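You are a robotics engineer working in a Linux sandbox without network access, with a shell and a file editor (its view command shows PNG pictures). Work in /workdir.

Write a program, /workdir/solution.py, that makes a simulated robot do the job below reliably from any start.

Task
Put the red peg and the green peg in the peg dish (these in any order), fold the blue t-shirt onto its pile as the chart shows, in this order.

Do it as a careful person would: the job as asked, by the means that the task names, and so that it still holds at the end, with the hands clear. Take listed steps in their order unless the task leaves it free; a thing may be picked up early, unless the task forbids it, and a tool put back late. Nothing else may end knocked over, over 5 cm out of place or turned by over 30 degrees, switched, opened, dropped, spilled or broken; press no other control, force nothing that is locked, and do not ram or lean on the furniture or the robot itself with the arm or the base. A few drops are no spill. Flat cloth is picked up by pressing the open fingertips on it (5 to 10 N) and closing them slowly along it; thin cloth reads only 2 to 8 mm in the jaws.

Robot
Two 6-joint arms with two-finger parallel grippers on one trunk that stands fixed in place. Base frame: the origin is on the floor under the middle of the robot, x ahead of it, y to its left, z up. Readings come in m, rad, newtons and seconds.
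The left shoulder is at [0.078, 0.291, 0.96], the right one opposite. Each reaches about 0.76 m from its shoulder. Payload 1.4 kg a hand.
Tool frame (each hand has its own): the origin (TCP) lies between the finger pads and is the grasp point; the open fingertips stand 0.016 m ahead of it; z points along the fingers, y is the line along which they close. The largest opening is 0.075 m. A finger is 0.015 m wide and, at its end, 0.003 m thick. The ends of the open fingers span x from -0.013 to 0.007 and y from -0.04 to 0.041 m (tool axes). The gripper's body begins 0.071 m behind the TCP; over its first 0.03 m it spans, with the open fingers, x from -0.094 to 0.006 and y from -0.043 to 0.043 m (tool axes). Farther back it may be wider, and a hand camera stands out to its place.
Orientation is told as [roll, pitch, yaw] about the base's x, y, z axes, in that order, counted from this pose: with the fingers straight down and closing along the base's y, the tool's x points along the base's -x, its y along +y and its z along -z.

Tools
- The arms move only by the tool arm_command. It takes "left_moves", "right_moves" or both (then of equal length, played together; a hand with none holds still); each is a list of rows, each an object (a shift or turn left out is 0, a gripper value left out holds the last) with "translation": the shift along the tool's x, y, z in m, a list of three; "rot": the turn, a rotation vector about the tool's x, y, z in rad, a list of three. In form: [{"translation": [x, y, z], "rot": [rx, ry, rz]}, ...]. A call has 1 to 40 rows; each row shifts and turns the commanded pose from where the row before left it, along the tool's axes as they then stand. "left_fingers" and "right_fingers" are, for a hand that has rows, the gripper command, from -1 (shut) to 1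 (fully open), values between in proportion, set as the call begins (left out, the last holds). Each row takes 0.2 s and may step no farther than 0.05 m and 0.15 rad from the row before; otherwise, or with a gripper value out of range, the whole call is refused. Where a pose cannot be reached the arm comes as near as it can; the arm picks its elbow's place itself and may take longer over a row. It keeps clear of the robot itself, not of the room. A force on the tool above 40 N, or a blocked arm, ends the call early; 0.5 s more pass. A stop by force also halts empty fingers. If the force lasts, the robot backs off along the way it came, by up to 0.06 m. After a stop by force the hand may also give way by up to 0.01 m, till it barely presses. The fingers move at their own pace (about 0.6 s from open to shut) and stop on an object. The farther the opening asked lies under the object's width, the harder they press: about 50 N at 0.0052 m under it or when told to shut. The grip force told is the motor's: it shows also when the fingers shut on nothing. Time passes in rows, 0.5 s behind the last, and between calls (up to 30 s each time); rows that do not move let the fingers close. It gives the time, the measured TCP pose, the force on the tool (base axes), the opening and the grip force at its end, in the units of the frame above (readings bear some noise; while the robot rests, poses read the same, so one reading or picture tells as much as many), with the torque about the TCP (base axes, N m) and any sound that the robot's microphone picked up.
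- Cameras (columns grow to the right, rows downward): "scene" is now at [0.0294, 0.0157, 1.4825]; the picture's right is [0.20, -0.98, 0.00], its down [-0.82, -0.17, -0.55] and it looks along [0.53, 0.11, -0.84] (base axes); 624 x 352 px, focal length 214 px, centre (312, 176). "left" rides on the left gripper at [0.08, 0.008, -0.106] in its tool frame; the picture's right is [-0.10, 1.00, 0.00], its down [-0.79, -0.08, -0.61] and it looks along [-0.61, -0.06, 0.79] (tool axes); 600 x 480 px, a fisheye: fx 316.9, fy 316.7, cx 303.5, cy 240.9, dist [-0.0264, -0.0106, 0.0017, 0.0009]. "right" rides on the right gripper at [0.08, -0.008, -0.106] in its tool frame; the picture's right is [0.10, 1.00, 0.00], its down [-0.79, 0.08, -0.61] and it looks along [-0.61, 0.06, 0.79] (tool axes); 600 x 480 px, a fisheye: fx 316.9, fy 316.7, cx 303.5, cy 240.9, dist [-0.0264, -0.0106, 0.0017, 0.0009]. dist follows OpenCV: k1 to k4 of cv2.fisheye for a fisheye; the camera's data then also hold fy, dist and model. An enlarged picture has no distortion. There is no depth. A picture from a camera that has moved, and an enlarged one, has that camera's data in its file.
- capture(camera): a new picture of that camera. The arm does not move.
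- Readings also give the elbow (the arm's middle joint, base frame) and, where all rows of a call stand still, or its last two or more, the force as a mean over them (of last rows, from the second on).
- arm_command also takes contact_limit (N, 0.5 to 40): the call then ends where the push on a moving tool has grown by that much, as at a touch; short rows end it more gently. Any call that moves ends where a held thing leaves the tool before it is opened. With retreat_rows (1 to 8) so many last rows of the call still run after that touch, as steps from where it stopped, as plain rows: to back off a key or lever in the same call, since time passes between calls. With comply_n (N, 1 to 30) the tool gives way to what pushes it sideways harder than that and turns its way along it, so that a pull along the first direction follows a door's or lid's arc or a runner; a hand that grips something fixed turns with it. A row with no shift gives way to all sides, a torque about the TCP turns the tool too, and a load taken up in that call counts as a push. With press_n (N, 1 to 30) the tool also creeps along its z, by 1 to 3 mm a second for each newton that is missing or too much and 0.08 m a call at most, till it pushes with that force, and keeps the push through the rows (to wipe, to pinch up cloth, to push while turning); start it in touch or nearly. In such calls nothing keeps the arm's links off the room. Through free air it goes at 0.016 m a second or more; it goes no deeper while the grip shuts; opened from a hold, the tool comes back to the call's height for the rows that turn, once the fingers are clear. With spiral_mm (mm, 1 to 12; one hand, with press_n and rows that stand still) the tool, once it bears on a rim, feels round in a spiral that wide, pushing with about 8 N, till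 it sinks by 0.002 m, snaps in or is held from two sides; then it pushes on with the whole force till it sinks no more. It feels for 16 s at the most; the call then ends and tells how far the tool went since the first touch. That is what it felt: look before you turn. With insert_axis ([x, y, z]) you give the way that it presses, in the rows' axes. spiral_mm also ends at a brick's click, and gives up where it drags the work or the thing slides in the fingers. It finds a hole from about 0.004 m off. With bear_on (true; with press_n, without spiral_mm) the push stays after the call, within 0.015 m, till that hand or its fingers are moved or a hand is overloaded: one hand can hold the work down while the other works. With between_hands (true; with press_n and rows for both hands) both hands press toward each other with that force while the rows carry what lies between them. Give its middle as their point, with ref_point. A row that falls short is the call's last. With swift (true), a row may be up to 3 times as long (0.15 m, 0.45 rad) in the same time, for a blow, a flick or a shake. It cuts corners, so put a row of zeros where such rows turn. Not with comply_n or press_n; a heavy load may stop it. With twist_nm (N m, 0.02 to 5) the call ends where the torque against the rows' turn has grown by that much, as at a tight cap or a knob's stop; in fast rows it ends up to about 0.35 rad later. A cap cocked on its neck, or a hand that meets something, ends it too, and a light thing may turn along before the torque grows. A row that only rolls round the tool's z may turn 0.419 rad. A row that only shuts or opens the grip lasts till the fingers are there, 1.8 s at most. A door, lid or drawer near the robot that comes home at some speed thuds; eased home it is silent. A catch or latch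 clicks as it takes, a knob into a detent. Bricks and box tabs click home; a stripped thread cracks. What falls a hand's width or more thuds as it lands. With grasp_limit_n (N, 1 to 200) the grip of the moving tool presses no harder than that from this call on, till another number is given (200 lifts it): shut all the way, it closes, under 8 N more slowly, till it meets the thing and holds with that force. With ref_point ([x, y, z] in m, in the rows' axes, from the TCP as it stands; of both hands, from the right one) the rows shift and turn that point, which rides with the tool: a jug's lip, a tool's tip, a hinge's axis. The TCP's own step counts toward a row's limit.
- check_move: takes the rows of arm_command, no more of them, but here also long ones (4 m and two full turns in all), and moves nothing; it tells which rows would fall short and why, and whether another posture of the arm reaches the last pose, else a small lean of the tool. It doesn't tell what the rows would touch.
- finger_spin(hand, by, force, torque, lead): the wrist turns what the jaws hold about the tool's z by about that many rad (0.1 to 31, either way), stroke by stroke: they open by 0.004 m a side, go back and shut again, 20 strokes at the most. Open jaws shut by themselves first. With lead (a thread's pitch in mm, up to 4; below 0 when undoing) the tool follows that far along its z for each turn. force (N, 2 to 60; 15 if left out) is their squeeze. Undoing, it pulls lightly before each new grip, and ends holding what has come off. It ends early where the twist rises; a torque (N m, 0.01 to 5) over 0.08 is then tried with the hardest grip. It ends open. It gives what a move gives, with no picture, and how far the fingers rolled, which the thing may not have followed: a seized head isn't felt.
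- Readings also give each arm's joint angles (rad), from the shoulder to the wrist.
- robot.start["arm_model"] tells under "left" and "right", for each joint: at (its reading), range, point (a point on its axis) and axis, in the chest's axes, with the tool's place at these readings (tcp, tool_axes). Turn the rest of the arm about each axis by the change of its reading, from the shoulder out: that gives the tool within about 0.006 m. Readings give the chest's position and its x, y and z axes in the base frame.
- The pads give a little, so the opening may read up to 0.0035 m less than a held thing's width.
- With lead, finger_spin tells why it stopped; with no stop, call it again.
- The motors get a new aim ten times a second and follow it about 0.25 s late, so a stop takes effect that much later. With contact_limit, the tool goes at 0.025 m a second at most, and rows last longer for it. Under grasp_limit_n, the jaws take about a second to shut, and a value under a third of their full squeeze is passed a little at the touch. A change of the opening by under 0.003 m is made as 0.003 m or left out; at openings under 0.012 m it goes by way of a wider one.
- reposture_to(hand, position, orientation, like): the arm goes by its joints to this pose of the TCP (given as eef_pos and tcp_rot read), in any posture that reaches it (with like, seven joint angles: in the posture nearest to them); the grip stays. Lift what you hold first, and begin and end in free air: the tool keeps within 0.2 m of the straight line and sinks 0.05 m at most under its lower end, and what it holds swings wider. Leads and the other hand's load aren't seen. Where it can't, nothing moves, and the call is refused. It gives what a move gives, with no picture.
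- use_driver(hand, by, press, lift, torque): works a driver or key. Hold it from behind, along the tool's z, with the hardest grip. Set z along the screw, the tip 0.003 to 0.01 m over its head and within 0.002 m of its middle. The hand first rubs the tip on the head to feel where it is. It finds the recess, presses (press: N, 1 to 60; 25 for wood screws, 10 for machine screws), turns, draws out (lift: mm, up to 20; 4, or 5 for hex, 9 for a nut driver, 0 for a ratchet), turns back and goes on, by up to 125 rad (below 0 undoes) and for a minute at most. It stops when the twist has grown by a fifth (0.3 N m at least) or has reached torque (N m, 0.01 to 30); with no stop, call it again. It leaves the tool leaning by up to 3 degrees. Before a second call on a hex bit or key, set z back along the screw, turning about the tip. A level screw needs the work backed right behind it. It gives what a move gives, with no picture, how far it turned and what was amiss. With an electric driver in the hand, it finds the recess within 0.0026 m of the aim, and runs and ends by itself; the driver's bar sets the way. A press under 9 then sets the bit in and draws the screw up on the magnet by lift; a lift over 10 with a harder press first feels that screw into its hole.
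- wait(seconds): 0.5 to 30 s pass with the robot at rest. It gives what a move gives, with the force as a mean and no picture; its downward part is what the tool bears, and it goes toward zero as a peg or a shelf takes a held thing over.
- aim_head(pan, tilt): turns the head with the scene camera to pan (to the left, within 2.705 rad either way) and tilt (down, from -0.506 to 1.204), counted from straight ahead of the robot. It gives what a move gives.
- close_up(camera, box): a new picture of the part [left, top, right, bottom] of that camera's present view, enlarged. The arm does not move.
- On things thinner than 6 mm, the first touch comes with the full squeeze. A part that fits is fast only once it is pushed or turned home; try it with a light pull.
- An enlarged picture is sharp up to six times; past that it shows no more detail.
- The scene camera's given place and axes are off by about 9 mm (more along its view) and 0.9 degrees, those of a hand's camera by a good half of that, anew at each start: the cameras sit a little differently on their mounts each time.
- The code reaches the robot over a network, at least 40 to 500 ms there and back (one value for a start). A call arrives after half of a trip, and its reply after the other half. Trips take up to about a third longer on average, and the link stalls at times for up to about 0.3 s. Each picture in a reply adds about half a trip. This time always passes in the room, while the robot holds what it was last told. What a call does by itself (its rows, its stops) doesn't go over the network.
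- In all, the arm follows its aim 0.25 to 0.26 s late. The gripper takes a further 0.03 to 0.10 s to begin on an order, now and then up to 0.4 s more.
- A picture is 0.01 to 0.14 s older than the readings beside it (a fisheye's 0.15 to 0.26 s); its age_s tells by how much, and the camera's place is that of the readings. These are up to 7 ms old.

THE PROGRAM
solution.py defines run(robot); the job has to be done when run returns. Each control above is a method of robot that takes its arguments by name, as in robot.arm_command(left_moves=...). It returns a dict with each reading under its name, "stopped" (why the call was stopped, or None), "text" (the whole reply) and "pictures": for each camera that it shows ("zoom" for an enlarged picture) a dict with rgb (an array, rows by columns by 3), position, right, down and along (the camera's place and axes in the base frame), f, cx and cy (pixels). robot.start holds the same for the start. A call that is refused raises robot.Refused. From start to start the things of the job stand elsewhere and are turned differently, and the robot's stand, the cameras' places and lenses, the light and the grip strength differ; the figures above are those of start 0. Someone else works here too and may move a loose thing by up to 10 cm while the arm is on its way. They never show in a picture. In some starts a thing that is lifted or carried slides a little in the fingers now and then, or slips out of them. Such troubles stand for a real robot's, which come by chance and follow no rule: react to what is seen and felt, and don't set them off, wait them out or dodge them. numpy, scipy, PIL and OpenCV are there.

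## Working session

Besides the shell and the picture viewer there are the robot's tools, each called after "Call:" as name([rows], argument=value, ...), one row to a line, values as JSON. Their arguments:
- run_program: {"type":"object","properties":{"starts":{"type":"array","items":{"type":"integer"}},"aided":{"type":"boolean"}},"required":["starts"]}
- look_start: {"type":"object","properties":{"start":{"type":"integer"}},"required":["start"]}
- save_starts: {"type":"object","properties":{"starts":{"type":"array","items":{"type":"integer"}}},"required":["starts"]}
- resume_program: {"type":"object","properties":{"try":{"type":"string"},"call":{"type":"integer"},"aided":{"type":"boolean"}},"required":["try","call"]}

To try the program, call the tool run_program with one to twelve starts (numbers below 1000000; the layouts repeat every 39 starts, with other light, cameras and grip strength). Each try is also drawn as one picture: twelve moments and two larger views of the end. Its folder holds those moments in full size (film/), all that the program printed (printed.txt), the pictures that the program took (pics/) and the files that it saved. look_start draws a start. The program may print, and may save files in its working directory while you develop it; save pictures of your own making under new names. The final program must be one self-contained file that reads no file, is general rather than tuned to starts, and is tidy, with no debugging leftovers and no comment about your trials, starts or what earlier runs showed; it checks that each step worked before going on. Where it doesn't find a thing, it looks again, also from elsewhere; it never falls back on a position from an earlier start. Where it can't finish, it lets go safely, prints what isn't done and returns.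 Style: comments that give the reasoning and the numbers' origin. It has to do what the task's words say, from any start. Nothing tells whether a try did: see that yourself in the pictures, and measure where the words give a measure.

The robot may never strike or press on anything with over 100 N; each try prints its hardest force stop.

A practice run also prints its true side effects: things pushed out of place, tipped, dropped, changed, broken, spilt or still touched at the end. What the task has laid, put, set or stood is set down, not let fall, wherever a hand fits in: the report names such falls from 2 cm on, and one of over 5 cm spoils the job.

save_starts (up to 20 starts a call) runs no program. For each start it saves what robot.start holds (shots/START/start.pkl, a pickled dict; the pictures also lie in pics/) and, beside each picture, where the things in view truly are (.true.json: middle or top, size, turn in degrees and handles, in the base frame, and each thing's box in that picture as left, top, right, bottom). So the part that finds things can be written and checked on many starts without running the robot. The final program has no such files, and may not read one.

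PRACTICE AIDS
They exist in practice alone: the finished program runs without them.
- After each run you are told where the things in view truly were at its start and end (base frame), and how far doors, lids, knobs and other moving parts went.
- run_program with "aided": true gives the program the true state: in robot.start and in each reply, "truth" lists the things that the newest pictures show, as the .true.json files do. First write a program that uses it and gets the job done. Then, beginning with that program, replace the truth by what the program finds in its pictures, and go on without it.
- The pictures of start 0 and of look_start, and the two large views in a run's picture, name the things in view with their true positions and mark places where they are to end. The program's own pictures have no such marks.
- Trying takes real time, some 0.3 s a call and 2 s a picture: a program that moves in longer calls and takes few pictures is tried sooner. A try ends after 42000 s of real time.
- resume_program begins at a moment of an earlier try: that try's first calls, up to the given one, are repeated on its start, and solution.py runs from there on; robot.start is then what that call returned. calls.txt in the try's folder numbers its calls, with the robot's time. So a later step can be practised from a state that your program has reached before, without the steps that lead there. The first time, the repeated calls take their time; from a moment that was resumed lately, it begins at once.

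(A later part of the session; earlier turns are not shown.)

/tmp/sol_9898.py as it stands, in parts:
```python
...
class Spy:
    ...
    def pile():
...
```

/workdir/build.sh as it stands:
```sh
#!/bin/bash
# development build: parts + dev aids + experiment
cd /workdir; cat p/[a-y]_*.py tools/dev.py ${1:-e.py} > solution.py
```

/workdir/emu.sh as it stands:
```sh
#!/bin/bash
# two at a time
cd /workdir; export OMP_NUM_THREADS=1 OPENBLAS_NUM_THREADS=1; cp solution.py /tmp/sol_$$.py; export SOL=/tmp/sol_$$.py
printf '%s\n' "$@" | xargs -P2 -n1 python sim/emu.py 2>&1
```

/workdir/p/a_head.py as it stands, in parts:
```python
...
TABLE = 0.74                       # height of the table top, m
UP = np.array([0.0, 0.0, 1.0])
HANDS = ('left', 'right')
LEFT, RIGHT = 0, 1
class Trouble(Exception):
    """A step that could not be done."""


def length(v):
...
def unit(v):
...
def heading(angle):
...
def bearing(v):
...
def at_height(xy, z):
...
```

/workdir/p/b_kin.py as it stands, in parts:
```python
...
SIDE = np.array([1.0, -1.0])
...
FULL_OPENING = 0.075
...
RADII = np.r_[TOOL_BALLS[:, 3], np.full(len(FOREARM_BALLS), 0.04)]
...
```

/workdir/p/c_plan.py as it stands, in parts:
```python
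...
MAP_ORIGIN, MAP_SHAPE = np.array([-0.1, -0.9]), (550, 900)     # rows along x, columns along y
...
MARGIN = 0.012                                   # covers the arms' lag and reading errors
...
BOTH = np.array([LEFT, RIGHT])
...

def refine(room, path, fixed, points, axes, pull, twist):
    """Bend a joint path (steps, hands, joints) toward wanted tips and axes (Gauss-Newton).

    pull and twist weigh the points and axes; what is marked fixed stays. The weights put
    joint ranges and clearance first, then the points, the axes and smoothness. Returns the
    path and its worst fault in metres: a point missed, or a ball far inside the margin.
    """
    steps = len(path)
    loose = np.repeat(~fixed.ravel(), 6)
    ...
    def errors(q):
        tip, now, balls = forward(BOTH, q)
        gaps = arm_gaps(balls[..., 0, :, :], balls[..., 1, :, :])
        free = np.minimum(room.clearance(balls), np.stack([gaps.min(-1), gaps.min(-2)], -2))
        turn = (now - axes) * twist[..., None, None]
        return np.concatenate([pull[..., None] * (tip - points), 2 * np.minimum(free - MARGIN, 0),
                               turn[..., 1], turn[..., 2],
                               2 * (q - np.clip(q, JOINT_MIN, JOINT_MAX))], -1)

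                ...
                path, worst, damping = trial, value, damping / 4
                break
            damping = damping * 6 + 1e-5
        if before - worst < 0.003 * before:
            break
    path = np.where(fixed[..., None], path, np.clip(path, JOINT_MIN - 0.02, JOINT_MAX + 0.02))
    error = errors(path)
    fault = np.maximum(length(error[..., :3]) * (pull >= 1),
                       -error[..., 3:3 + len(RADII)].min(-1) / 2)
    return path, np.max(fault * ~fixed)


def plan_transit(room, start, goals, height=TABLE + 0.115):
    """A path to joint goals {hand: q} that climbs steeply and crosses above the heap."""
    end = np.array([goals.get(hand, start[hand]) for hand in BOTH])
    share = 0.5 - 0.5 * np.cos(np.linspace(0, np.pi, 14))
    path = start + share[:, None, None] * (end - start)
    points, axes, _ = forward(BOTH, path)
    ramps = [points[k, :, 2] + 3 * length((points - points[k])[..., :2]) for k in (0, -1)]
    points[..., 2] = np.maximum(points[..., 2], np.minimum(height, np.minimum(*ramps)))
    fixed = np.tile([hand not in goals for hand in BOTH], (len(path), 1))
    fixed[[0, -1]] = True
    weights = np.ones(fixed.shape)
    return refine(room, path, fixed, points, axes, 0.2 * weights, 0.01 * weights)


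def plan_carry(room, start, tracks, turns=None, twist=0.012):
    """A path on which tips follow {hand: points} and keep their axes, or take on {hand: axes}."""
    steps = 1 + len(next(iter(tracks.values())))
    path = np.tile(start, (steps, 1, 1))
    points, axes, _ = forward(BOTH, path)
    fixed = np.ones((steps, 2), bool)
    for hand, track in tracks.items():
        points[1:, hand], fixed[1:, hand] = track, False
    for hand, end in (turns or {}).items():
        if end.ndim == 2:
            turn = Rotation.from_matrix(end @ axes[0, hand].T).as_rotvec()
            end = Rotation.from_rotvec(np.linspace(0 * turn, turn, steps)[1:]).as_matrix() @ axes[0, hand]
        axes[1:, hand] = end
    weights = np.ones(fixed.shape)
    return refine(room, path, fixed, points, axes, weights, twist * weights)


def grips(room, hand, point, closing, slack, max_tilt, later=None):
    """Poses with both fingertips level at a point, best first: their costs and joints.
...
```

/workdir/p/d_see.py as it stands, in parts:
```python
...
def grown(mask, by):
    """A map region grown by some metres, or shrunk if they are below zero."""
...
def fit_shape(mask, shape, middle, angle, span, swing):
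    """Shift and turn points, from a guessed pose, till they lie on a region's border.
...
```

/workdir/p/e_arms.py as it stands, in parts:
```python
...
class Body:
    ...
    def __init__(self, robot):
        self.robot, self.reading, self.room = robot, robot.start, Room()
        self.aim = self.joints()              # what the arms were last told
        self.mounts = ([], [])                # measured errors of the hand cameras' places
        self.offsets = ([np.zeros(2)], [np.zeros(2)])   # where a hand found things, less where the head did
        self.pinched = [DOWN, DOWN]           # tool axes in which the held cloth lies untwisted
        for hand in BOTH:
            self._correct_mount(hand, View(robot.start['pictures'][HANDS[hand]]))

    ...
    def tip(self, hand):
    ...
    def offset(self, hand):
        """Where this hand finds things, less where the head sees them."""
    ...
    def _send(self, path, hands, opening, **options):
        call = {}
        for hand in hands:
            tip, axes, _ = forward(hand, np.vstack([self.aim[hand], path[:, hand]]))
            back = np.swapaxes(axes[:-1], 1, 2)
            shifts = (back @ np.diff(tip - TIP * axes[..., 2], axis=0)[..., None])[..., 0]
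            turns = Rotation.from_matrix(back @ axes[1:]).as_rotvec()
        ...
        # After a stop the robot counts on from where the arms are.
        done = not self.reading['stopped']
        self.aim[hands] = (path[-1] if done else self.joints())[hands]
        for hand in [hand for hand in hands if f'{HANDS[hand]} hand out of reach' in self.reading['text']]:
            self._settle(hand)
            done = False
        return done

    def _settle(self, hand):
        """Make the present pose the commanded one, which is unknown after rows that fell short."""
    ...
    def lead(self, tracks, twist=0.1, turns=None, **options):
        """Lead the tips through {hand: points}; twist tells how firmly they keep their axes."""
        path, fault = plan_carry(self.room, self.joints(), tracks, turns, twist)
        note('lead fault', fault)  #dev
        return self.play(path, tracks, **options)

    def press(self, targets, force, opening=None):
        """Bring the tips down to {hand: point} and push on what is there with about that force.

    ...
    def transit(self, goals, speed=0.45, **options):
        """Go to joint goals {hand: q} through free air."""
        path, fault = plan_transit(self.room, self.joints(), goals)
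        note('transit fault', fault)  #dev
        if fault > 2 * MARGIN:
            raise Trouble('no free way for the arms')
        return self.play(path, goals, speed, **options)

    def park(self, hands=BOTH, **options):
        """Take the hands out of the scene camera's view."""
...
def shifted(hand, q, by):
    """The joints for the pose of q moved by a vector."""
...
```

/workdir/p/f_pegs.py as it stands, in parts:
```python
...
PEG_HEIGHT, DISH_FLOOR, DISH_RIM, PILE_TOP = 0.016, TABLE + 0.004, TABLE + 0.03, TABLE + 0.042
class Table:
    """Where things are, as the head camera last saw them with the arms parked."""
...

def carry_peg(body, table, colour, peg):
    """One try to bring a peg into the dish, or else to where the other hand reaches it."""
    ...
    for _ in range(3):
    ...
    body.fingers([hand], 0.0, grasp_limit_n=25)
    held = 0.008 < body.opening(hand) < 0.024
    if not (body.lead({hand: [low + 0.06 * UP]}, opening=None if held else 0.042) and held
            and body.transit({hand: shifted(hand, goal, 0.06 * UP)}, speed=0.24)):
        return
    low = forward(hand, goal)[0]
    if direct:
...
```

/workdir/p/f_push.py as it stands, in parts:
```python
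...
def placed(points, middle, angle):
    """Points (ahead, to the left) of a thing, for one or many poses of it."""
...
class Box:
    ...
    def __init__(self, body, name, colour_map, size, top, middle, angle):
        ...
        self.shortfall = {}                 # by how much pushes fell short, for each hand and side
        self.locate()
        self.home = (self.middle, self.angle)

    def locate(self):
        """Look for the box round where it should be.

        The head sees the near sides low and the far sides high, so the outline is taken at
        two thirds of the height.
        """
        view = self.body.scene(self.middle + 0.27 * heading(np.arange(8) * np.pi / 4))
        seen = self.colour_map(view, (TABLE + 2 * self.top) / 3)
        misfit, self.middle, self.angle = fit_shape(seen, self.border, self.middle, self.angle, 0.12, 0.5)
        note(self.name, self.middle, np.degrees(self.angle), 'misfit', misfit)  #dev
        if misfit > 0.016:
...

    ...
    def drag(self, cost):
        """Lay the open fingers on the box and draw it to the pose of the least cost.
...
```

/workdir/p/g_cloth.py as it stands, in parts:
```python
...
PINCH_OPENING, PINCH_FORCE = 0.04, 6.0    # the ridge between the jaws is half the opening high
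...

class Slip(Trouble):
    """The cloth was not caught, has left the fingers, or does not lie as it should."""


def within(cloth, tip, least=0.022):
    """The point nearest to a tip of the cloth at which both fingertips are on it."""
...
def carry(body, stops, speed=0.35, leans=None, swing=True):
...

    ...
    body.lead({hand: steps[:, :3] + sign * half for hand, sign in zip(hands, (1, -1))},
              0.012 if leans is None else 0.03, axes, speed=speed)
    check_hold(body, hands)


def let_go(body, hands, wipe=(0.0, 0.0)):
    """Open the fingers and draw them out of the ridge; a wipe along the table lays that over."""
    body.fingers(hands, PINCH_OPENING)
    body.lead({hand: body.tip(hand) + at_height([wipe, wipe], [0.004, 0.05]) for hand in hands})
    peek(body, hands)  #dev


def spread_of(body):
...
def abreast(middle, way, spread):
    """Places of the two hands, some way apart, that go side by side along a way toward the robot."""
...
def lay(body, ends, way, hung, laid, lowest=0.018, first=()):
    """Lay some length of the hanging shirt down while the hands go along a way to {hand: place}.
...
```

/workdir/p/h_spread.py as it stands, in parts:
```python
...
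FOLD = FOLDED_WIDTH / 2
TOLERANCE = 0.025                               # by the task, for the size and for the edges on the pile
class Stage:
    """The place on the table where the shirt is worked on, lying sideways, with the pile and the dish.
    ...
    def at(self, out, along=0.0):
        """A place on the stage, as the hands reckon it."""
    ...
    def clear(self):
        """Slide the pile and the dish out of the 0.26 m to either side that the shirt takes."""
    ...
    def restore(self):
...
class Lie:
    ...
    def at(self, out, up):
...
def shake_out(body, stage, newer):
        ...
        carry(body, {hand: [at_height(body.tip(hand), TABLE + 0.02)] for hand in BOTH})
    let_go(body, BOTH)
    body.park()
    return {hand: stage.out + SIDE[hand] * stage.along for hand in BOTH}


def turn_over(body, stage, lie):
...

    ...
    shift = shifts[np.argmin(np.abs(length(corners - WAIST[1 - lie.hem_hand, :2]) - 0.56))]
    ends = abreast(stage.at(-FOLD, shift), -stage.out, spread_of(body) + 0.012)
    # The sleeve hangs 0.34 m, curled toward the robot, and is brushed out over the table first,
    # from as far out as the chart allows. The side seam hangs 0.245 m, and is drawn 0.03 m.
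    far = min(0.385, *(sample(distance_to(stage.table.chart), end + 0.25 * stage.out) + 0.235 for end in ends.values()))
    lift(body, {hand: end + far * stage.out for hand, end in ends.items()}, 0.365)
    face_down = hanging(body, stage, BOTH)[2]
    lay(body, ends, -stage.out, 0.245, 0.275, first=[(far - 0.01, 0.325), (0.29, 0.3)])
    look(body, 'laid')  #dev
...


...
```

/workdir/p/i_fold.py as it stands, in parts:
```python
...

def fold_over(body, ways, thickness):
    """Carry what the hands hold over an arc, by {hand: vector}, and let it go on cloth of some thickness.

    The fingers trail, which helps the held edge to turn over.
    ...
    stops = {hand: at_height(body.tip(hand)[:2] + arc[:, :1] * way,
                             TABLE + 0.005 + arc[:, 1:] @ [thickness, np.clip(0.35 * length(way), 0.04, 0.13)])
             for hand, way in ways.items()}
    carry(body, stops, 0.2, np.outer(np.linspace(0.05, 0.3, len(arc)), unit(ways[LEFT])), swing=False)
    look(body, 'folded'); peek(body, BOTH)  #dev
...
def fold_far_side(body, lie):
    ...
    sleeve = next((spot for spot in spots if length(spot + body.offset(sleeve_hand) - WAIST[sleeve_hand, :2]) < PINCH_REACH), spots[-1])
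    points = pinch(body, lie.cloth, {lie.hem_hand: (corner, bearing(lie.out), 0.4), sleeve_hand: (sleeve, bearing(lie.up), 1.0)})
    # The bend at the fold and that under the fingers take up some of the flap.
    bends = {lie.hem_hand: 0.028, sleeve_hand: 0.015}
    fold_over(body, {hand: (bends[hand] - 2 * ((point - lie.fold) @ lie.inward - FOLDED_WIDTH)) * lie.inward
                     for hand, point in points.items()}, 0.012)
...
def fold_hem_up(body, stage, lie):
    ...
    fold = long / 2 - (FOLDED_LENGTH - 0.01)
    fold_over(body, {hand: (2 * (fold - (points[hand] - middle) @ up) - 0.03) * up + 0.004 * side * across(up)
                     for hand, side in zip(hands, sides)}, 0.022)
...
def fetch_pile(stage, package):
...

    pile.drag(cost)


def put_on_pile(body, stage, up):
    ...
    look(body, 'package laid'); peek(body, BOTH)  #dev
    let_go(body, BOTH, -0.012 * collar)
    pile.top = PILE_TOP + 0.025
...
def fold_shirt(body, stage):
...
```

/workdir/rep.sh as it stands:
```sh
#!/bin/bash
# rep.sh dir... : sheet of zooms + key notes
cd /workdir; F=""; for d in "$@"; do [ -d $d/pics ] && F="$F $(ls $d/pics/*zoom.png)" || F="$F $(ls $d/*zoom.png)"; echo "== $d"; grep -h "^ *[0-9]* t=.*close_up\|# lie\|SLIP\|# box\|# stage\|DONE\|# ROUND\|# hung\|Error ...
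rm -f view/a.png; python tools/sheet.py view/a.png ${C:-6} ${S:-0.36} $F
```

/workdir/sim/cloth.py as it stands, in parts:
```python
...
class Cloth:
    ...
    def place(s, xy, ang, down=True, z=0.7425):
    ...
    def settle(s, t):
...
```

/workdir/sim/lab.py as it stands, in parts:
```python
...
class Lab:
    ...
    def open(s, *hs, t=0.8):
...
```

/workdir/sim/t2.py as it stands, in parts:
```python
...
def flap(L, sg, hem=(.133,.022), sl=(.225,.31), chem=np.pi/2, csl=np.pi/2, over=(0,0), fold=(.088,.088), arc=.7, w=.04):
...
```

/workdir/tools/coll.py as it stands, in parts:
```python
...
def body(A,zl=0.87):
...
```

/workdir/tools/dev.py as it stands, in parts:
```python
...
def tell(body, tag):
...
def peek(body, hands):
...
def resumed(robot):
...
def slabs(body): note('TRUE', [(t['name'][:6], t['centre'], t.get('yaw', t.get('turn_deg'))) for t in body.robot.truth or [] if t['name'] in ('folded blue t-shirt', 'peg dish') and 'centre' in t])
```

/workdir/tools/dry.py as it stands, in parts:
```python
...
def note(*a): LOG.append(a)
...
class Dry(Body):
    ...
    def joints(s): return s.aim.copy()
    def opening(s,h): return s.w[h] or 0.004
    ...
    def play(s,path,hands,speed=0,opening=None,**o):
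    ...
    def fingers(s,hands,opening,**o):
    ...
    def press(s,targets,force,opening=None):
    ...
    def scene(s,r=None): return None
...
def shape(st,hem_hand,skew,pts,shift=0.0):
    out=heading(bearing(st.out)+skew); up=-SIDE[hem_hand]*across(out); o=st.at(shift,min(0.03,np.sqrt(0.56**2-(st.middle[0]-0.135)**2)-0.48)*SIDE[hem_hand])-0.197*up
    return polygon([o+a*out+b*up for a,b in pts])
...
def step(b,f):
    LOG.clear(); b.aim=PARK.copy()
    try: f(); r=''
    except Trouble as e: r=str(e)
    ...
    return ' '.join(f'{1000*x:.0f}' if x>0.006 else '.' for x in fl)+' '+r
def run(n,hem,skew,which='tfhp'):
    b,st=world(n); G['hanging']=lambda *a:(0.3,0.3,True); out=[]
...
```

```bash
cd /workdir; python - <<'EOF'
import re
def sub(f,a,b,n=1):
    s=open(f).read(); assert a in s,(f,a); open(f,'w').write(s.replace(a,b) if n==0 else s.replace(a,b,n))
sub('p/a_head.py','''    """A step that could not be done."""
''','''    """A step that cannot be done."""


class Slip(Trouble):
    """A step that went wrong, and is worth another try."""
''')
sub('p/g_cloth.py','''class Slip(Trouble):
    """The cloth was not caught, has left the fingers, or does not lie as it should."""


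''','')
sub('p/c_plan.py','def refine(room, path, fixed, points, axes, pull, twist):','def refine(room, path, fixed, points, axes, pull, twist, margin):')
sub('p/c_plan.py','2 * np.minimum(free - MARGIN, 0),','2 * np.minimum(free - margin, 0),')
sub('p/c_plan.py','-error[..., 3:3 + len(RADII)].min(-1) / 2)','-error[..., 3:3 + len(RADII)].min(-1) / 2 + MARGIN - margin)')
sub('p/c_plan.py','def plan_transit(room, start, goals, height=TABLE + 0.115):','def plan_transit(room, start, goals, margin=MARGIN, height=TABLE + 0.115):')
sub('p/c_plan.py','0.2 * weights, 0.01 * weights)','0.2 * weights, 0.01 * weights, margin)')
sub('p/c_plan.py','def plan_carry(room, start, tracks, turns=None, twist=0.012):','def plan_carry(room, start, tracks, turns=None, twist=0.012, margin=MARGIN):')
sub('p/c_plan.py','weights, twist * weights)','weights, twist * weights, margin)')
sub('p/e_arms.py','''        done = not self.reading['stopped']
        self.aim[hands] = (path[-1] if done else self.joints())[hands]
        for hand in [hand for hand in hands if f'{HANDS[hand]} hand out of reach' in self.reading['text']]:
            self._settle(hand)
            done = False
        return done
''','''        self.fell_short = 'hand out of reach' in self.reading['text']
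        done = not (self.reading['stopped'] or self.fell_short)
        self.aim[hands] = (path[-1] if done else self.joints())[hands]
        for hand in hands if self.fell_short else []:
            self._settle(hand)
        return done
''')
sub('p/e_arms.py','''        self.aim = self.joints()              # what the arms were last told
''','''        self.aim = self.joints()              # what the arms were last told
        self.fell_short = False               # whether the robot has cut the last call short to avoid itself
''')
sub('p/e_arms.py','''        note('lead fault', fault)  #dev
        return self.play(path, tracks, **options)
''','''        note('lead fault', fault)  #dev
        if not self.play(path, tracks, **options) and self.fell_short:
            rest = {hand: np.linspace(self.tip(hand), track[-1], 6)[1:] for hand, track in tracks.items()}
            self.play(plan_carry(self.room, self.joints(), rest, margin=2 * MARGIN)[0], tracks, 0.15)
''')
sub('p/e_arms.py','''        """Go to joint goals {hand: q} through free air."""
        path, fault = plan_transit(self.room, self.joints(), goals)
        note('transit fault', fault)  #dev
        if fault > 2 * MARGIN:
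            raise Trouble('no free way for the arms')
        return self.play(path, goals, speed, **options)
''','''        """Go to joint goals {hand: q} through free air; after a stop, by a wider way."""
        for margin in (MARGIN, 2.5 * MARGIN, 4 * MARGIN):
            path, fault = plan_transit(self.room, self.joints(), goals, margin)
            note('transit fault', fault)  #dev
            if fault < 2 * MARGIN and self.play(path, goals, speed, **options):
                return
        raise Slip('there is no free way for the arms')
''')
sub('p/f_pegs.py','''    held = 0.008 < body.opening(hand) < 0.024
    if not (body.lead({hand: [low + 0.06 * UP]}, opening=None if held else 0.042) and held
            and body.transit({hand: shifted(hand, goal, 0.06 * UP)}, speed=0.24)):
        return
''','''    body.lead({hand: [low + 0.06 * UP]}, opening=None if has_peg(body, hand) else 0.042)
    if has_peg(body, hand):
        body.transit({hand: shifted(hand, goal, 0.06 * UP)}, speed=0.24)
    if not has_peg(body, hand):
        return
''')
sub('p/f_pegs.py','''def carry_peg(''','''def has_peg(body, hand):
    return 0.008 < body.opening(hand) < 0.024


def carry_peg(''')
# carry: firmer axes where the lean matters
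sub('p/g_cloth.py','0.012 if leans is None else 0.03, axes','0.012 if leans is None else 0.06, axes')
sub('p/g_cloth.py','''def let_go(body, hands, wipe=(0.0, 0.0)):
    """Open the fingers and draw them out of the ridge; a wipe along the table lays that over."""
    body.fingers(hands, PINCH_OPENING)
    body.lead({hand: body.tip(hand) + at_height([wipe, wipe], [0.004, 0.05]) for hand in hands})
''','''def let_go(body, hands, wipe=None):
    """Open the fingers and draw them out of the ridge. A wipe along the table, with the jaws
    just ajar, lets the ridge run out through them and lays it flat."""
    body.fingers(hands, PINCH_OPENING if wipe is None else 0.02)
    way = [0.004 * UP, 0.05 * UP] if wipe is None else at_height(np.outer([0.5, 1, 1.1], wipe), [0, 0.004, 0.05])
    body.lead({hand: body.tip(hand) + way for hand in hands}, 0.05, speed=0.24 if wipe is None else 0.12)
''')
sub('p/i_fold.py','''np.clip(0.35 * length(way), 0.04, 0.13)''','''np.clip(0.35 * length(way), 0.04, 0.11)''')
sub('p/i_fold.py','''np.linspace(0.05, 0.3, len(arc))''','''np.linspace(0.05, 0.15, len(arc))''')
sub('p/i_fold.py','''    let_go(body, BOTH)
    body.park()


def fold_far_side''','''    let_go(body, BOTH, 0.035 * unit(ways[LEFT]))
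    body.park()


def fold_far_side''')
sub('p/i_fold.py','''sleeve_hand: (sleeve, bearing(lie.up), 1.0)})
    # The bend at the fold and that under the fingers take up some of the flap.
    bends = {lie.hem_hand: 0.028, sleeve_hand: 0.015}
    fold_over(body, {hand: (bends[hand] - 2''','''
                                     sleeve_hand: (sleeve, bearing(lie.out) + 0.6 * SIDE[sleeve_hand], 0.5)})
    fold_over(body, {hand: (BENDS - 2''')
sub('p/i_fold.py','''@ up) - 0.03) * up''','''@ up) - BENDS) * up''')
sub('p/i_fold.py','''

def fold_over''','''BENDS = 0.048           # the bend at a fold and that under the fingers take up this much of a flap


def fold_over''')
sub('p/i_fold.py','let_go(body, BOTH, -0.012 * collar)','let_go(body, BOTH, -0.025 * collar)')
sub('p/h_spread.py','''    ends = abreast(stage.at(-FOLD, shift), -stage.out, spread_of(body) + 0.012)
''','''    # The shoulders lie a little farther out, which leaves both hands room there when the hem comes up.
    out = heading(bearing(stage.out) + 0.07 * SIDE[lie.hem_hand])
    ends = abreast(stage.at(0.008 - FOLD, shift), -out, spread_of(body) + 0.012)
''')
sub('p/h_spread.py','end + 0.25 * stage.out)','end + 0.25 * out)')
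sub('p/h_spread.py','{hand: end + far * stage.out for','{hand: end + far * out for')
sub('p/h_spread.py','lay(body, ends, -stage.out, 0.245','lay(body, ends, -out, 0.245')
EOF
sed -i 's/lie.cloth, {lie.hem_hand: (corner, bearing(lie.out), 0.4), $/lie.cloth, {lie.hem_hand: (corner, bearing(lie.out), 0.4),/' p/i_fold.py
sed -i 's/^    try: f(); r=/    b.fell_short=False\n    try: f(); r=/' tools/dry.py
sed -i "s/o=st.at(shift,/o=st.at(shift+0.008,/; s/def run(n,hem,skew,which='tfhp'):/def run(n,hem,skew,which='tfhp'):\n    skew=skew*SIDE[hem]/" tools/dry.py
time OMP_NUM_THREADS=1 python tools/dry.py tfhp "(-0.02,0.04)" 19 12 6 4 | cut -c1-220
```

```text
19 x 0.38 y 0.00 a -0.0 hem 0 skew -0.02: . . . . . .  | . . . . .  | . . 7 . .  | . . . . 14 . .  | [(array([ 0.405, -0.33 ]), np.float64(-7.081688194767061), 0.08394638730611739)]
19 x 0.38 y 0.00 a -0.0 hem 0 skew 0.04: . . . . . .  | . . . . .  | . . . . .  | . . . . 16 7 .  | [(array([ 0.405, -0.33 ]), np.float64(-7.081688194767061), 0.08742213239848176)]
19 x 0.38 y 0.00 a -0.0 hem 1 skew 0.02: . . . . . .  | . . . . .  | . . . . .  | . . . . 15 10 .  | [(array([ 0.405, -0.18 ]), np.float64(-7.081688194767061), 0.014140815280171304)]
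19 x 0.38 y 0.00 a -0.0 hem 1 skew -0.04: . . . . . .  | . . . . .  | . . . . .  | . 7 8 . 8 . .  | [(array([ 0.405, -0.18 ]), np.float64(-7.081688194767061), 0.014140815280171304)]
12 x 0.38 y 0.00 a -0.0 hem 0 skew -0.02: . . . . . .  | . . . . .  | . . 7 . .  | . . . . 11 . .  | [(array([ 0.402, -0.323]), np.float64(1.2704220486917661), 0.07747185802748113)]
12 x 0.38 y 0.00 a -0.0 hem 0 skew 0.04: . . . . . .  | . . . . .  | . . . . .  | . . . . 11 . .  | [(array([ 0.402, -0.323]), np.float64(1.2704220486917661), 0.07427920026755179)]
12 x 0.38 y 0.00 a -0.0 hem 1 skew 0.02: . . . . . .  | . . . . .  | . . . . .  | . . . . 15 6 .  | [(array([ 0.412, -0.143]), np.float64(6.999999999999997), 0.0014124813178895107)]
12 x 0.38 y 0.00 a -0.0 hem 1 skew -0.04: . . . . . .  | . . . . .  | . . . . .  | . . 8 7 7 . .  | [(array([ 0.412, -0.153]), np.float64(6.999999999999997), 0.0014999999999999987)]
6 x 0.40 y 0.00 a -0.0 hem 0 skew -0.02: . . . . . .  | . . . . .  | . . 6 . .  | . . . . 12 . .  | [(array([ 0.398, -0.332]), np.float64(0.5408440973835517), 0.08524415196606126)]
6 x 0.40 y 0.00 a -0.0 hem 0 skew 0.04: . . . . . .  | . . . . .  | . . 8 . .  | . . . . 14 . .  | [(array([ 0.398, -0.332]), np.float64(0.5408440973835517), 0.08435082212520922)]
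6 x 0.40 y 0.00 a -0.0 hem 1 skew 0.02: . . . . . .  | . . . . .  | . . 8 . .  | . . . . 10 . .  | [(array([ 0.448, -0.192]), np.float64(12.000000000000018), 0.0130862523283024)]
6 x 0.40 y 0.00 a -0.0 hem 1 skew -0.04: . . . . . .  | . . . . .  | . . 7 . .  | . . . 21 36 6 .  | [(array([ 0.448, -0.192]), np.float64(12.000000000000018), 0.0130862523283024)]
4 x 0.39 y 0.00 a -0.0 hem 0 skew -0.02: . . . . . .  | . . . . .  | . . . . .  | . . . . 11 . .  | [(array([ 0.401, -0.326]), np.float64(0.4591559026164656), 0.07754468649440675)]
4 x 0.39 y 0.00 a -0.0 hem 0 skew 0.04: . . . . . .  | . . . . .  | . . 9 . .  | . . . . 12 . .  | [(array([ 0.401, -0.326]), np.float64(0.4591559026164656), 0.07805550381326327)]
4 x 0.39 y 0.00 a -0.0 hem 1 skew 0.02: . . . . . .  | . . . . .  | . . . . .  | . . . . 14 14 .  | [(array([ 0.401, -0.216]), np.float64(0.4591559026164656), 0.011504412882169671)]
4 x 0.39 y 0.00 a -0.0 hem 1 skew -0.04: . . . . . .  | . . . . .  | . . 6 . .  | . . . 11 24 10 .  | [(array([ 0.401, -0.216]), np.float64(0.4591559026164656), 0.011504412882169671)]
real	0m11.442s
user	0m19.:00s
sys	0m0.980s
```

```bash
cd /workdir; ./build.sh e.py; time FLAT=-1 TB=300 EMU="dict(kc=30,Lb=.009,yld=4)" ./emu.sh 19 12 | tail -5; W=1500 ./rep.sh /tmp/emu/19 /tmp/emu/12
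```

```text
    raise Trouble(f'the {self.name} is not in sight')
Trouble: the pile is not in sight


12 t=201 awake 38 calls 149 real 44 [(54.5, 'arms meet')] pegs [20, 20] 
== /tmp/emu/19
  6|  7|  8|stage [0.38 0.  ] -0.0 cost 0.0243|  9|lie: misfit 0.0036 area 0.1317 flat True hem 0 turn 0.8594 straight 0.256 folds [0.146 0.157] neat False|hung 0.346 median 0.242 low quarter 0.234 sun 47 spread 0.3582| 19| 21| 27|lie: misfit 0.0038 area 0.0956 flat True hem 0 turn 4.2112 straight 0.392 folds [0.062 0.069] neat True| 36| 44|box [0.407 0.025] -93.2372 size 0.2065 0.4107 fill 0.9881 widths [0.213 0.217 0.204 0.195 0.187]| 53| 61|box [ 0.411 -0.077] -94.3831 size 0.2209 0.2182 fill 0.9482 widths [0.221 0.22  0.229 0.198 0.178]|drag goal [ 0.402 -0.314] -7.6305 cost 0.1606 -> 0.0761| 67|drag goal [ 0.405 -0.31 ] 10.2744 cost 0.0896 -> 0.0646| 73|drag goal [ 0.407 -0.312] 10.2744 cost 0.0948 -> 0.0631| 79| 92| 96|104|push pile side 3 slant 0.125 way 0.1669 turn -28.6894 expect [ 0.433 -0.481] hand 1 opening 0.075 short None|108|push pile side 3 slant 0.25 way 0.0961 turn -8.2566 expect [ 0.354 -0.483] hand 1 opening 0.075 short 0.03|112|push pile side 1 slant -0.25 way 0.1266 turn -10.883 expect [ 0.446 -0.365] hand 1 opening 0.075 short None|116|push pile side 1 slant 0.0 way 0.0961 turn -16.5133 expect [ 0.388 -0.391] hand 1 opening 0.075 short 0.03|120|push pile side 1 slant -0.125 way 0.1266 turn -21.766 expect [ 0.404 -0.379] hand 1 opening 0.075 short 0.03|124|push pile side 1 slant -0.125 way 0.1266 turn -21.766 expect [ 0.381 -0.384] hand 1 opening 0.075 short 0.03|128|push pile side 1 slant 0.0 way 0.1266 turn -21.766 expect [ 0.348 -0.389] hand 1 opening

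== /tmp/emu/12
  6|  7|  8|stage [ 0.38  -0.015] -0.0 cost 0.0477|drag goal [ 0.427 -0.405] 7.5287 cost 0.2665 -> 0.054| 14|drag goal [ 0.422 -0.391] 2.5154 cost 0.064 -> 0.0545| 15|lie: misfit 0.0029 area 0.1343 flat True hem 0 turn 1.3751 straight 0.242 folds [0.142 0.158] neat False|hung 0.33 median 0.234 low quarter 0.23 sun 46 spread 0.3451| 26| 28| 34|lie: misfit 0.003 area 0.091 flat True hem 0 turn 7.2193 straight 0.412 folds [0.042 0.072] neat True| 43| 51|box [0.42 0.03] -99.3965 size 0.2039 0.4086 fill 0.9938 widths [0.195 0.206 0.206 0.21  0.204]| 60| 68|box [ 0.405 -0.073] -102.2613 size 0.2154 0.2125 fill 0.9662 widths [0.213 0.218 0.226 0.205 0.179]|drag goal [ 0.412 -0.301] 13.9745 cost 0.1737 -> 0.0613| 75|drag goal [ 0.409 -0.304] 13.2583 cost 0.1198 -> 0.0603| 82|drag goal [ 0.41  -0.307] 13.2583 cost 0.0853 -> 0.0594| 89|103|107|115|push pile side 1 slant -0.125 way 0.1266 turn -10.883 expect [ 0.422 -0.161] hand 1 opening 0.075 short None|119|push pile side 3 slant 0.125 way 0.0729 turn -12.5282 expect [ 0.432 -0.176] hand 1 opening 0.075 short None|123|push pile side 3 slant 0.25 way 0.042 turn -7.2111 expect [ 0.435 -0.167] hand 1 opening 0.075 short 0.03|127|push pile side 1 slant -0.125 way 0.042 turn -7.2111 expect [ 0.42  -0.114] hand 1 opening 0.075 short -0.025|131|push pile side 3 slant -0.125 way 0.0553 turn -9.5048 expect [ 0.434 -0.157] hand 1 opening 0.075 short 0.03|135|push pile side 1 slant 0.25 way 0.042 turn -7.2111 expect [ 0.426 -0.124] hand 1 openin

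real	0m44.747s
user	1m25.010s
sys	0m0.710s
```

```bash
cd /workdir; C=6 S=0.36 ./rep.sh /tmp/emu/19 >/dev/null; grep -n "pile \|drag" /tmp/emu/19/log.txt | head -30 | cut -c1-150
```

```text
14:   # pile [ 0.442 -0.404] -30.5488 misfit 0.0118
184:   # drag goal [ 0.402 -0.314] -7.6305 cost 0.1606 -> 0.0761
185:   # drag hand 1 cost 0.0031
197:   # drag short [ 0.011 -0.022 -0.001]
207:   # pile [ 0.435 -0.31 ] -6.9143 misfit 0.0137
208:   # drag goal [ 0.405 -0.31 ] 10.2744 cost 0.0896 -> 0.0646
209:   # drag hand 1 cost 0.0004
221:   # drag short [ 0.026  0.001 -0.001]
231:   # pile [ 0.377 -0.312] 10.2744 misfit 0.0137
232:   # drag goal [ 0.407 -0.312] 10.2744 cost 0.0948 -> 0.0631
233:   # drag hand 1 cost 0.0018
245:   # drag short [-0.022  0.     0.   ]
255:   # pile [ 0.426 -0.314] 9.5582 misfit 0.0137
333:   # pile was [ 0.426 -0.314] 9.5582
334:   # push pile side 3 slant 0.125 way 0.1669 turn -28.6894 expect [ 0.433 -0.481] hand 1 opening 0.075 short None
348:   # pile [ 0.373 -0.389] -21.2798 misfit 0.0135
349:   # push pile side 3 slant 0.25 way 0.0961 turn -8.2566 expect [ 0.354 -0.483] hand 1 opening 0.075 short 0.03
363:   # pile [ 0.366 -0.463] -19.5097 misfit 0.0136
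364:   # push pile side 1 slant -0.25 way 0.1266 turn -10.883 expect [ 0.446 -0.365] hand 1 opening 0.075 short None
378:   # pile [ 0.354 -0.481] -12.4877 misfit 0.0136
379:   # push pile side 1 slant 0.0 way 0.0961 turn -16.5133 expect [ 0.388 -0.391] hand 1 opening 0.075 short 0.03
393:   # pile [ 0.346 -0.491] -8.9475 misfit 0.0136
394:   # push pile side 1 slant -0.125 way 0.1266 turn -21.766 expect [ 0.404 -0.379] hand 1 opening 0.075 short 0.03
408:   # pile [ 0.336 -0.503] -2.7817 misfit 0.0137
409:   # push pile side 1 slant -0.125 way 0.1266 turn -21.766 expect [ 0.381 -0.384] hand 1 opening 0.075 short 0.03
423:   # pile [ 0.329 -0.514] 1.9516 misfit 0.0137
424:   # push pile side 1 slant 0.0 way 0.1266 turn -21.766 expect [ 0.348 -0.389] hand 1 opening 0.075 short 0.03
438:   # pile [ 0.324 -0.523] -4.7742 misfit 0.016
439:   # push pile side 1 slant -0.125 way 0.1669 turn -28.6894 expect [ 0.398 -0.374] hand 1 opening 0.075 short 0.03
453:   # pile [ 0.37  -0.498] -15.5587 misfit 0.0164
```

View /workdir/view/a.png

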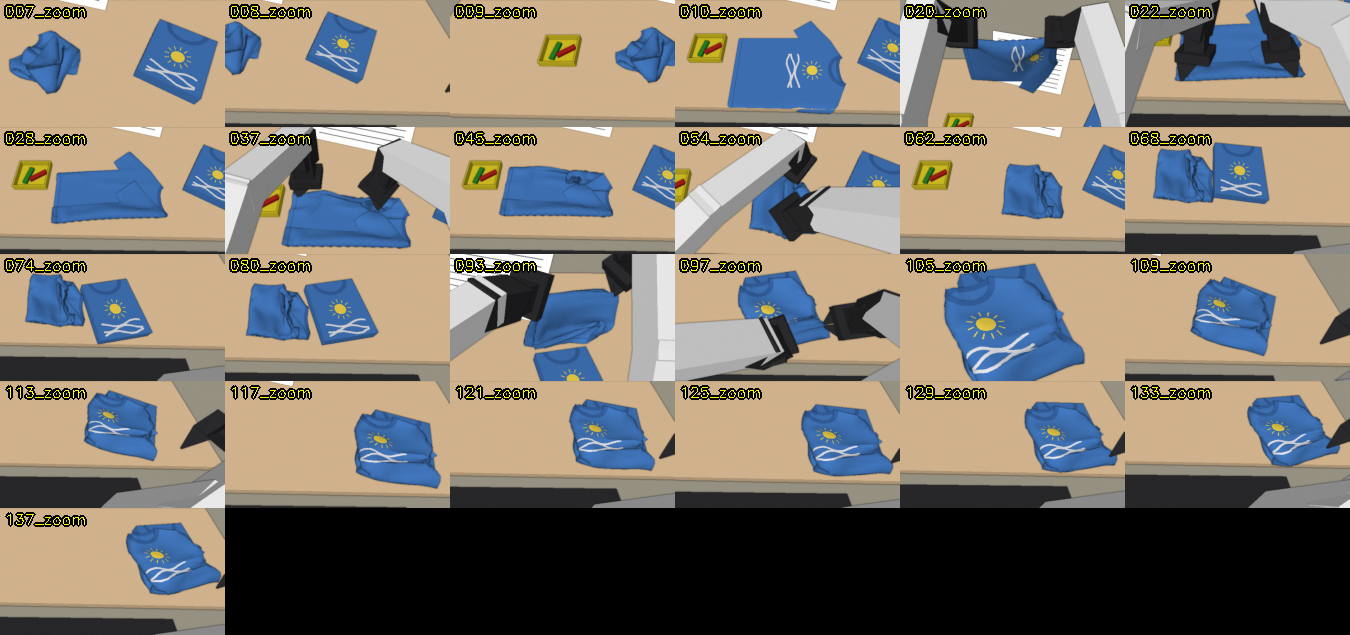

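```bash
cd /workdir; grep -h "# pile \[\|# dish \[" runs/02[2-4]*/log.txt | awk '{print $2,$NF}' | tr '\n' ' '; cat > /tmp/sub.py <<'EOF'
def sub(f,a,b,n=1):
    f='/workdir/'+f
    s=open(f).read(); assert a in s,(f,a); open(f,'w').write(s.replace(a,b) if n==0 else s.replace(a,b,n))
EOF
PYTHONPATH=/tmp python - <<'EOF'
from sub import sub
sub('p/f_push.py','''        two thirds of the height.
''','''        two thirds of the height. A shirt on top makes that up to 0.01 m wider all round.
''')
sub('p/f_push.py','''        seen = self.colour_map(view, (TABLE + 2 * self.top) / 3)
        misfit, self.middle, self.angle = fit_shape(seen, self.border, self.middle, self.angle, 0.12, 0.5)
''','''        seen = self.colour_map(view, (TABLE + 2 * self.top) / 3) & ~self.beside
        fits = [fit_shape(grown(seen, -rim), self.border, self.middle, self.angle, 0.12, 0.5) for rim in (0, 0.01)]
        misfit, self.middle, self.angle = min(fits, key=lambda fit: fit[0])
''')
sub('p/f_push.py','''        self.locate()
        self.home''','''        self.beside = np.zeros(MAP_SHAPE, bool)     # map of what has its colour but is no part of it
        self.locate()
        self.home''')
sub('p/i_fold.py','''    pile.drag(cost)
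''','''    pile.beside = package
    pile.drag(cost)
    pile.beside = np.zeros(MAP_SHAPE, bool)
''')
EOF
./build.sh e.py; time FLAT=-1 TB=300 EMU="dict(kc=30,Lb=.009,yld=4)" ./emu.sh 19 12 | tail -5; grep -h "pile \|drag\|DONE" /tmp/emu/19/log.txt /tmp/emu/12/log.txt | head -60 | cut -c1-150
```

```text
pile 0.166] dish 0.128] pile 0.159] pile 0.158] pile 0.166] pile 0.169] pile ] pile 0.173] pile 0.172] dish 0.129] dish 0.129] dish 0.128] dish 0.129] dish 0.129] dish 0.129] dish 0.129] dish 0.128] dish 0.129] dish 0.129] pile ] dish 0.112] pile 0.151] pile 0.151] pile ] pile 0.159] pile 0.145] pile 0.149] pile 0.151] pile 0.165] pile 0.174] pile 0.201] pile 0.336] pile 0.315] pile ] pile 0.309] pile 0.307] pile 0.281] pile 0.279] dish ] dish 0.109] dish ] dish 0.112] dish 0.117] dish 0.115] dish 0.112] dish 0.113] dish 0.113] dish 0.111] dish 0.112] dish 0.112] pile 0.155] dish 0.114] pile 0.153] pile 0.157] pile 0.166] pile 0.157] pile 0.162] pile 0.159] pile 0.185] pile 0.195] pile ] pile 0.161] pile 0.168] pile 0.165] pile 0.169] pile ] pile 0.162] pile 0.184] pile 0.178] pile 0.332] pile 0.341] pile 0.352] dish 0.115] dish 0.116] dish 0.115] dish 0.116] pile 0.167] dish 0.117] pile 0.164] pile 0.164] pile 0.164] pile 0.165] pile 0.165] pile 0.168] pile ] dish 0.116] dish 0.116] dish 0.116] pile 0.159] dish 0.116] pile 0.159] pile ] pile 0.159] dish 0.115] pile 0.161] pile 0.168] pile 0.153] dish 0.115] pile 0.155] pile 0.155] pile 0.156] dish 0.112] pile 0.156] pile 0.157] pile 0.0049 dish 0.0069 pile 0.0049 dish 0.0066 12 t=119 awake 38 calls 106 real 38 [(54.5, 'arms meet')] pegs [20, 20] 
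19 t=176 awake 38 calls 132 real 40 [(42.5, 'arms meet')] pegs [20, 20] 
   # pile [ 0.476 -0.424] -30.5488 misfit 0.0089
   # drag goal [ 0.406 -0.314] -7.6305 cost 0.189 -> 0.0776
   # drag hand 1 cost 0.0026
   # drag short [ 0.014 -0.021 -0.001]
   # pile [ 0.38 -0.29] -6.9143 misfit 0.0067
   # drag goal [ 0.4  -0.31] 4.5449 cost 0.1024 -> 0.0658
   # drag hand 1 cost 0.0009
   # drag short [-0.015  0.017 -0.   ]
   # pile [ 0.412 -0.327] 3.8287 misfit 0.0075
   # drag goal [ 0.402 -0.317] 3.8287 cost 0.0779 -> 0.0677
   # pile was [ 0.412 -0.327] 3.8287
   # push pile side 3 slant 0.125 way 0.1669 turn -28.6894 expect [ 0.402 -0.493] hand 1 opening 0.075 short None
   # pile [ 0.392 -0.407] -18.415 misfit 0.0128
   # push pile side 0 slant 0.0 way 0.0729 turn -12.5282 expect [ 0.458 -0.438] hand 1 opening 0.0177 short None
   # pile [ 0.392 -0.408] -18.7679 misfit 0.0128
   # push pile side 0 slant 0.0 way 0.0729 turn -12.5282 expect [ 0.458 -0.439] hand 1 opening 0.0177 short 0.03
   # pile [ 0.392 -0.407] -19.1207 misfit 0.0128
   # push pile side 0 slant 0.0 way 0.0729 turn -12.5282 expect [ 0.458 -0.438] hand 1 opening 0.0177 short 0.03
   # pile [ 0.392 -0.406] -18.7574 misfit 0.0128
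   # push pile side 0 slant 0.25 way 0.0729 turn -12.5282 expect [ 0.464 -0.419] hand 1 opening 0.0177 short 0.03
   # pile [ 0.392 -0.407] -19.1102 misfit 0.0129
   # push pile side 0 slant 0.0 way 0.0729 turn -12.5282 expect [ 0.458 -0.439] hand 1 opening 0.0177 short 0.03
   # pile [ 0.392 -0.407] -18.7469 misfit 0.0128
   # push pile side 0 slant 0.25 way 0.0729 turn -12.5282 expect [ 0.463 -0.42 ] hand 1 opening 0.0177 short 0.03
   # pile [ 0.391 -0.406] -19.0997 misfit 0.0129
   # push pile side 0 slant 0.25 way 0.0729 turn -12.5282 expect [ 0.463 -0.42 ] hand 1 opening 0.0177 short 0.03
   # pile [ 0.393 -0.406] -18.7364 misfit 0.0129
   # ALL DONE
   # pile [ 0.409 -0.139] 6.8125 misfit 0.0053
   # drag goal [ 0.409 -0.399] 6.8125 cost 0.2614 -> 0.0534
   # drag hand 1 cost 0.004
   # drag short [0.001 0.025 0.002]
   # pile [ 0.406 -0.417] 7.5287 misfit 0.0087
   # drag goal [ 0.406 -0.397] 1.7992 cost 0.056 -> 0.0536
   # drag goal [ 0.406 -0.307] 7.5287 cost 0.1405 -> 0.0602
   # drag hand 1 cost 0.0069
   # drag short [ 0.003 -0.025 -0.001]
   # pile [ 0.399 -0.284] 6.8125 misfit 0.0065
   # drag goal [ 0.409 -0.304] 12.5421 cost 0.0672 -> 0.0593
   # pile was [ 0.399 -0.284] 6.8125
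   # push pile side 1 slant -0.125 way 0.1669 turn 0.0 expect [ 0.4   -0.117] hand 1 opening 0.075 short None
   # pile [ 0.396 -0.127] 3.9478 misfit 0.01
   # ALL DONE
real	0m41.317s
user	1m17.947s
sys	0m0.827s
```

```bash
cd /workdir; grep -n "arms meet" -B6 sim/emu.py | cut -c1-220 | head -20; grep -n " t=4[0-5]\.\|fault\|hover" /tmp/emu/19/log.txt | sed -n 14,40p | cut -c1-150
```

```text
61-        s.pushed(p, R)
62-        for h in BOTH:
63-            t = p[h] + 0.016 * R[h, :, 2]
64-            if s.F[h, 2] > 2.5 and s.floor(t) > 0.75 and not s.hold[h] and s.w[h] > 0.06:
65-                t0 = old[0][h] + 0.016 * old[1][h, :, 2]; a = Rot.from_matrix(R[h] @ old[1][h].T).as_rotvec()[2]; b = s.L['pile']
66-                b[0], b[1] = t[:2] + Rz(a)[:2, :2] @ (np.array(b[:2]) - t0[:2]); b[2] += a; s.setboxes()
67:        if G2['arm_gaps'](B[0], B[1]).min() < -0.004: s.say('arms meet')
104:   # lead fault 0.0004
117:   # lead fault 0.0012
124:   # transit fault 0.0
132:   # transit fault 0.0
133: 45 t=42.8 cpu 0.1 real 0 arm_command right_moves=12 right_fingers=0.07 left_moves=12 left_fingers=0.07 swift=True
140:   # hover 1 [0.324 0.215] closing 130.9624 tilt 0.45
144:   # hover 0 [0.503 0.21 ] closing 52.3853 tilt 0.225
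145:   # press fault 0.0031
146: 48 t=45.9 cpu 0.1 real 0 arm_command right_moves=9 left_moves=9
156:   # lead fault 0.0044
169:   # lead fault 0.0023
176:   # transit fault 0.0
186:   # transit fault 0.0
190:   # press fault 0.0002
198:   # lead fault 0.0005
202:   # transit fault 0.0
210:   # transit fault 0.0
214:   # press fault 0.0001
222:   # lead fault 0.0004
226:   # transit fault 0.0
233:   # transit fault 0.0
241:   # hover 0 [ 0.312 -0.24 ] closing 15.2878 tilt 0.4778
245:   # hover 1 [ 0.324 -0.426] closing -7.6305 tilt 0.0
246:   # transit fault 0.0
254:   # hover 0 [0.328 0.02 ] closing 90.9372 tilt 0.45
258:   # hover 1 [0.511 0.003] closing 80.2966 tilt 0.375
259:   # press fault 0.0003
```

```bash
cd /workdir; cat > e.py <<'EOF'
ROUNDS, PEEK, CAP = 12, True, 150
def zoom(body, pile, tag):
    body.park(); body.scene(pile.middle + 0.17 * heading(np.arange(8) * np.pi / 4)); tell(body, tag); slabs(body)
def main(robot):
    emu = "EMU" in globals(); flat = _os.environ.get('FLAT')
    if emu:
        for k, p in enumerate(EMU.pegs): p[0][:2] = np.array(EMU.L['dish'][:2]) + [0, 0.04 * k - 0.02]
    body = resumed(robot); table = Table(body); stage = Stage(body, table); pile = stage.pile
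    if emu and flat:
        globals().update(TOLERANCE=0.06, ROUNDS=5)
        stage.clear(); EMU.cl.place(stage.at(0.01), bearing(int(flat) * stage.along), False); EMU.cl.settle(0.2)
    if not emu: stage.clear = lambda: None; globals().update(TOLERANCE=0.05, ROUNDS=3, CAP=75)
    fold_shirt(body, stage); slabs(body)
    stage.restore(); zoom(body, pile, 'restored')
    del body.room.blocks['pile']
    for spot in placed(np.array([[0.05, 0.04], [0.05, -0.04], [-0.05, -0.04], [-0.05, 0.04]]), pile.middle, pile.angle):
        tip = at_height(spot + body.offset(RIGHT), PILE_TOP + 0.018)
        q = grips(body.room, RIGHT, tip, pile.angle, 1.5, 0.3)[1][0]
        body.transit({RIGHT: shifted(RIGHT, q, 0.05 * UP)}, opening=FULL_OPENING); peek(body, [RIGHT])
        body.press({RIGHT: tip}, 6.0); body.lead({RIGHT: [tip + 0.05 * UP]})
    zoom(body, pile, 'patted'); note('ALL DONE')
EOF
./build.sh e.py; FLAT=-1 TB=300 EMU="dict(kc=30,Lb=.009,yld=4)" ./emu.sh 12 | tail -5; tail -3 /tmp/emu/12/log.txt | cut -c1-200
```

```text
12 t=149 awake 38 calls 133 real 40 [(54.5, 'arms meet')] pegs [20, 20] 
   # TRUE patted {'own_corners': [[0.317, -0.068, 0.783], [0.343, -0.165, 0.796], [0.436, -0.217, 0.783], [0.427, -0.104, 0.783]], 'neck': [0.488, 0.022, 0.769], 'lies_open': None, 'top_z': np.float64
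   # TRUE [('folded', [0.389, -0.124], -87), ('peg di', [0.304, 0.388], 138)]
   # ALL DONE
```

Call:
resume_program(try="012_start19", call=115, aided=true)

```text
start 19: the program ran to its end; ended at 332 s after 139 calls; force stops 0; side effects: gw tee pile was pushed out of place; picture: runs/025_start19/film.png
truly, at the start (base frame, m): peg middle [0.386, 0.204, 0.748], turned 125.0 degrees; peg dish top [0.48, 0.33, 0.744], turned -90.0 degrees; peg middle [0.357, -0.207, 0.748], turned -14.0 degrees; blue t-shirt middle [0.456, 0.001, 0.766], its own corners (two of the hem, then the upper outer ends) [[0.471, -0.011, 0.741], [0.458, 0.055, 0.741], [0.45, 0.096, 0.745], [0.494, -0.09, 0.741]], the middle of its top edge [0.495, 0.11, 0.741], 24% lying open; folded blue t-shirt middle [0.475, -0.41, 0.771], turned -120.0 degrees; folded blue t-shirt middle [0.479, -0.418, 0.75], turned -122.0 degrees; peg dish middle [0.48, 0.33, 0.755], turned -90.0 degrees
truly, at the end (base frame, m): peg middle [0.481, 0.352, 0.752], turned -178.0 degrees; peg dish top [0.48, 0.33, 0.744], turned -90.0 degrees; peg middle [0.471, 0.309, 0.752], turned 3.0 degrees; blue t-shirt middle [0.327, 0.014, 0.75], its own corners (two of the hem, then the upper outer ends) [[0.546, 0.02, 0.742], [0.383, -0.087, 0.741], [0.275, -0.128, 0.748], [0.286, 0.16, 0.741]], the middle of its top edge [0.292, 0.091, 0.763], 60% lying open; folded blue t-shirt middle [0.406, -0.313, 0.771], turned -93.0 degrees; folded blue t-shirt middle [0.416, -0.325, 0.75], turned -96.0 degrees
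```

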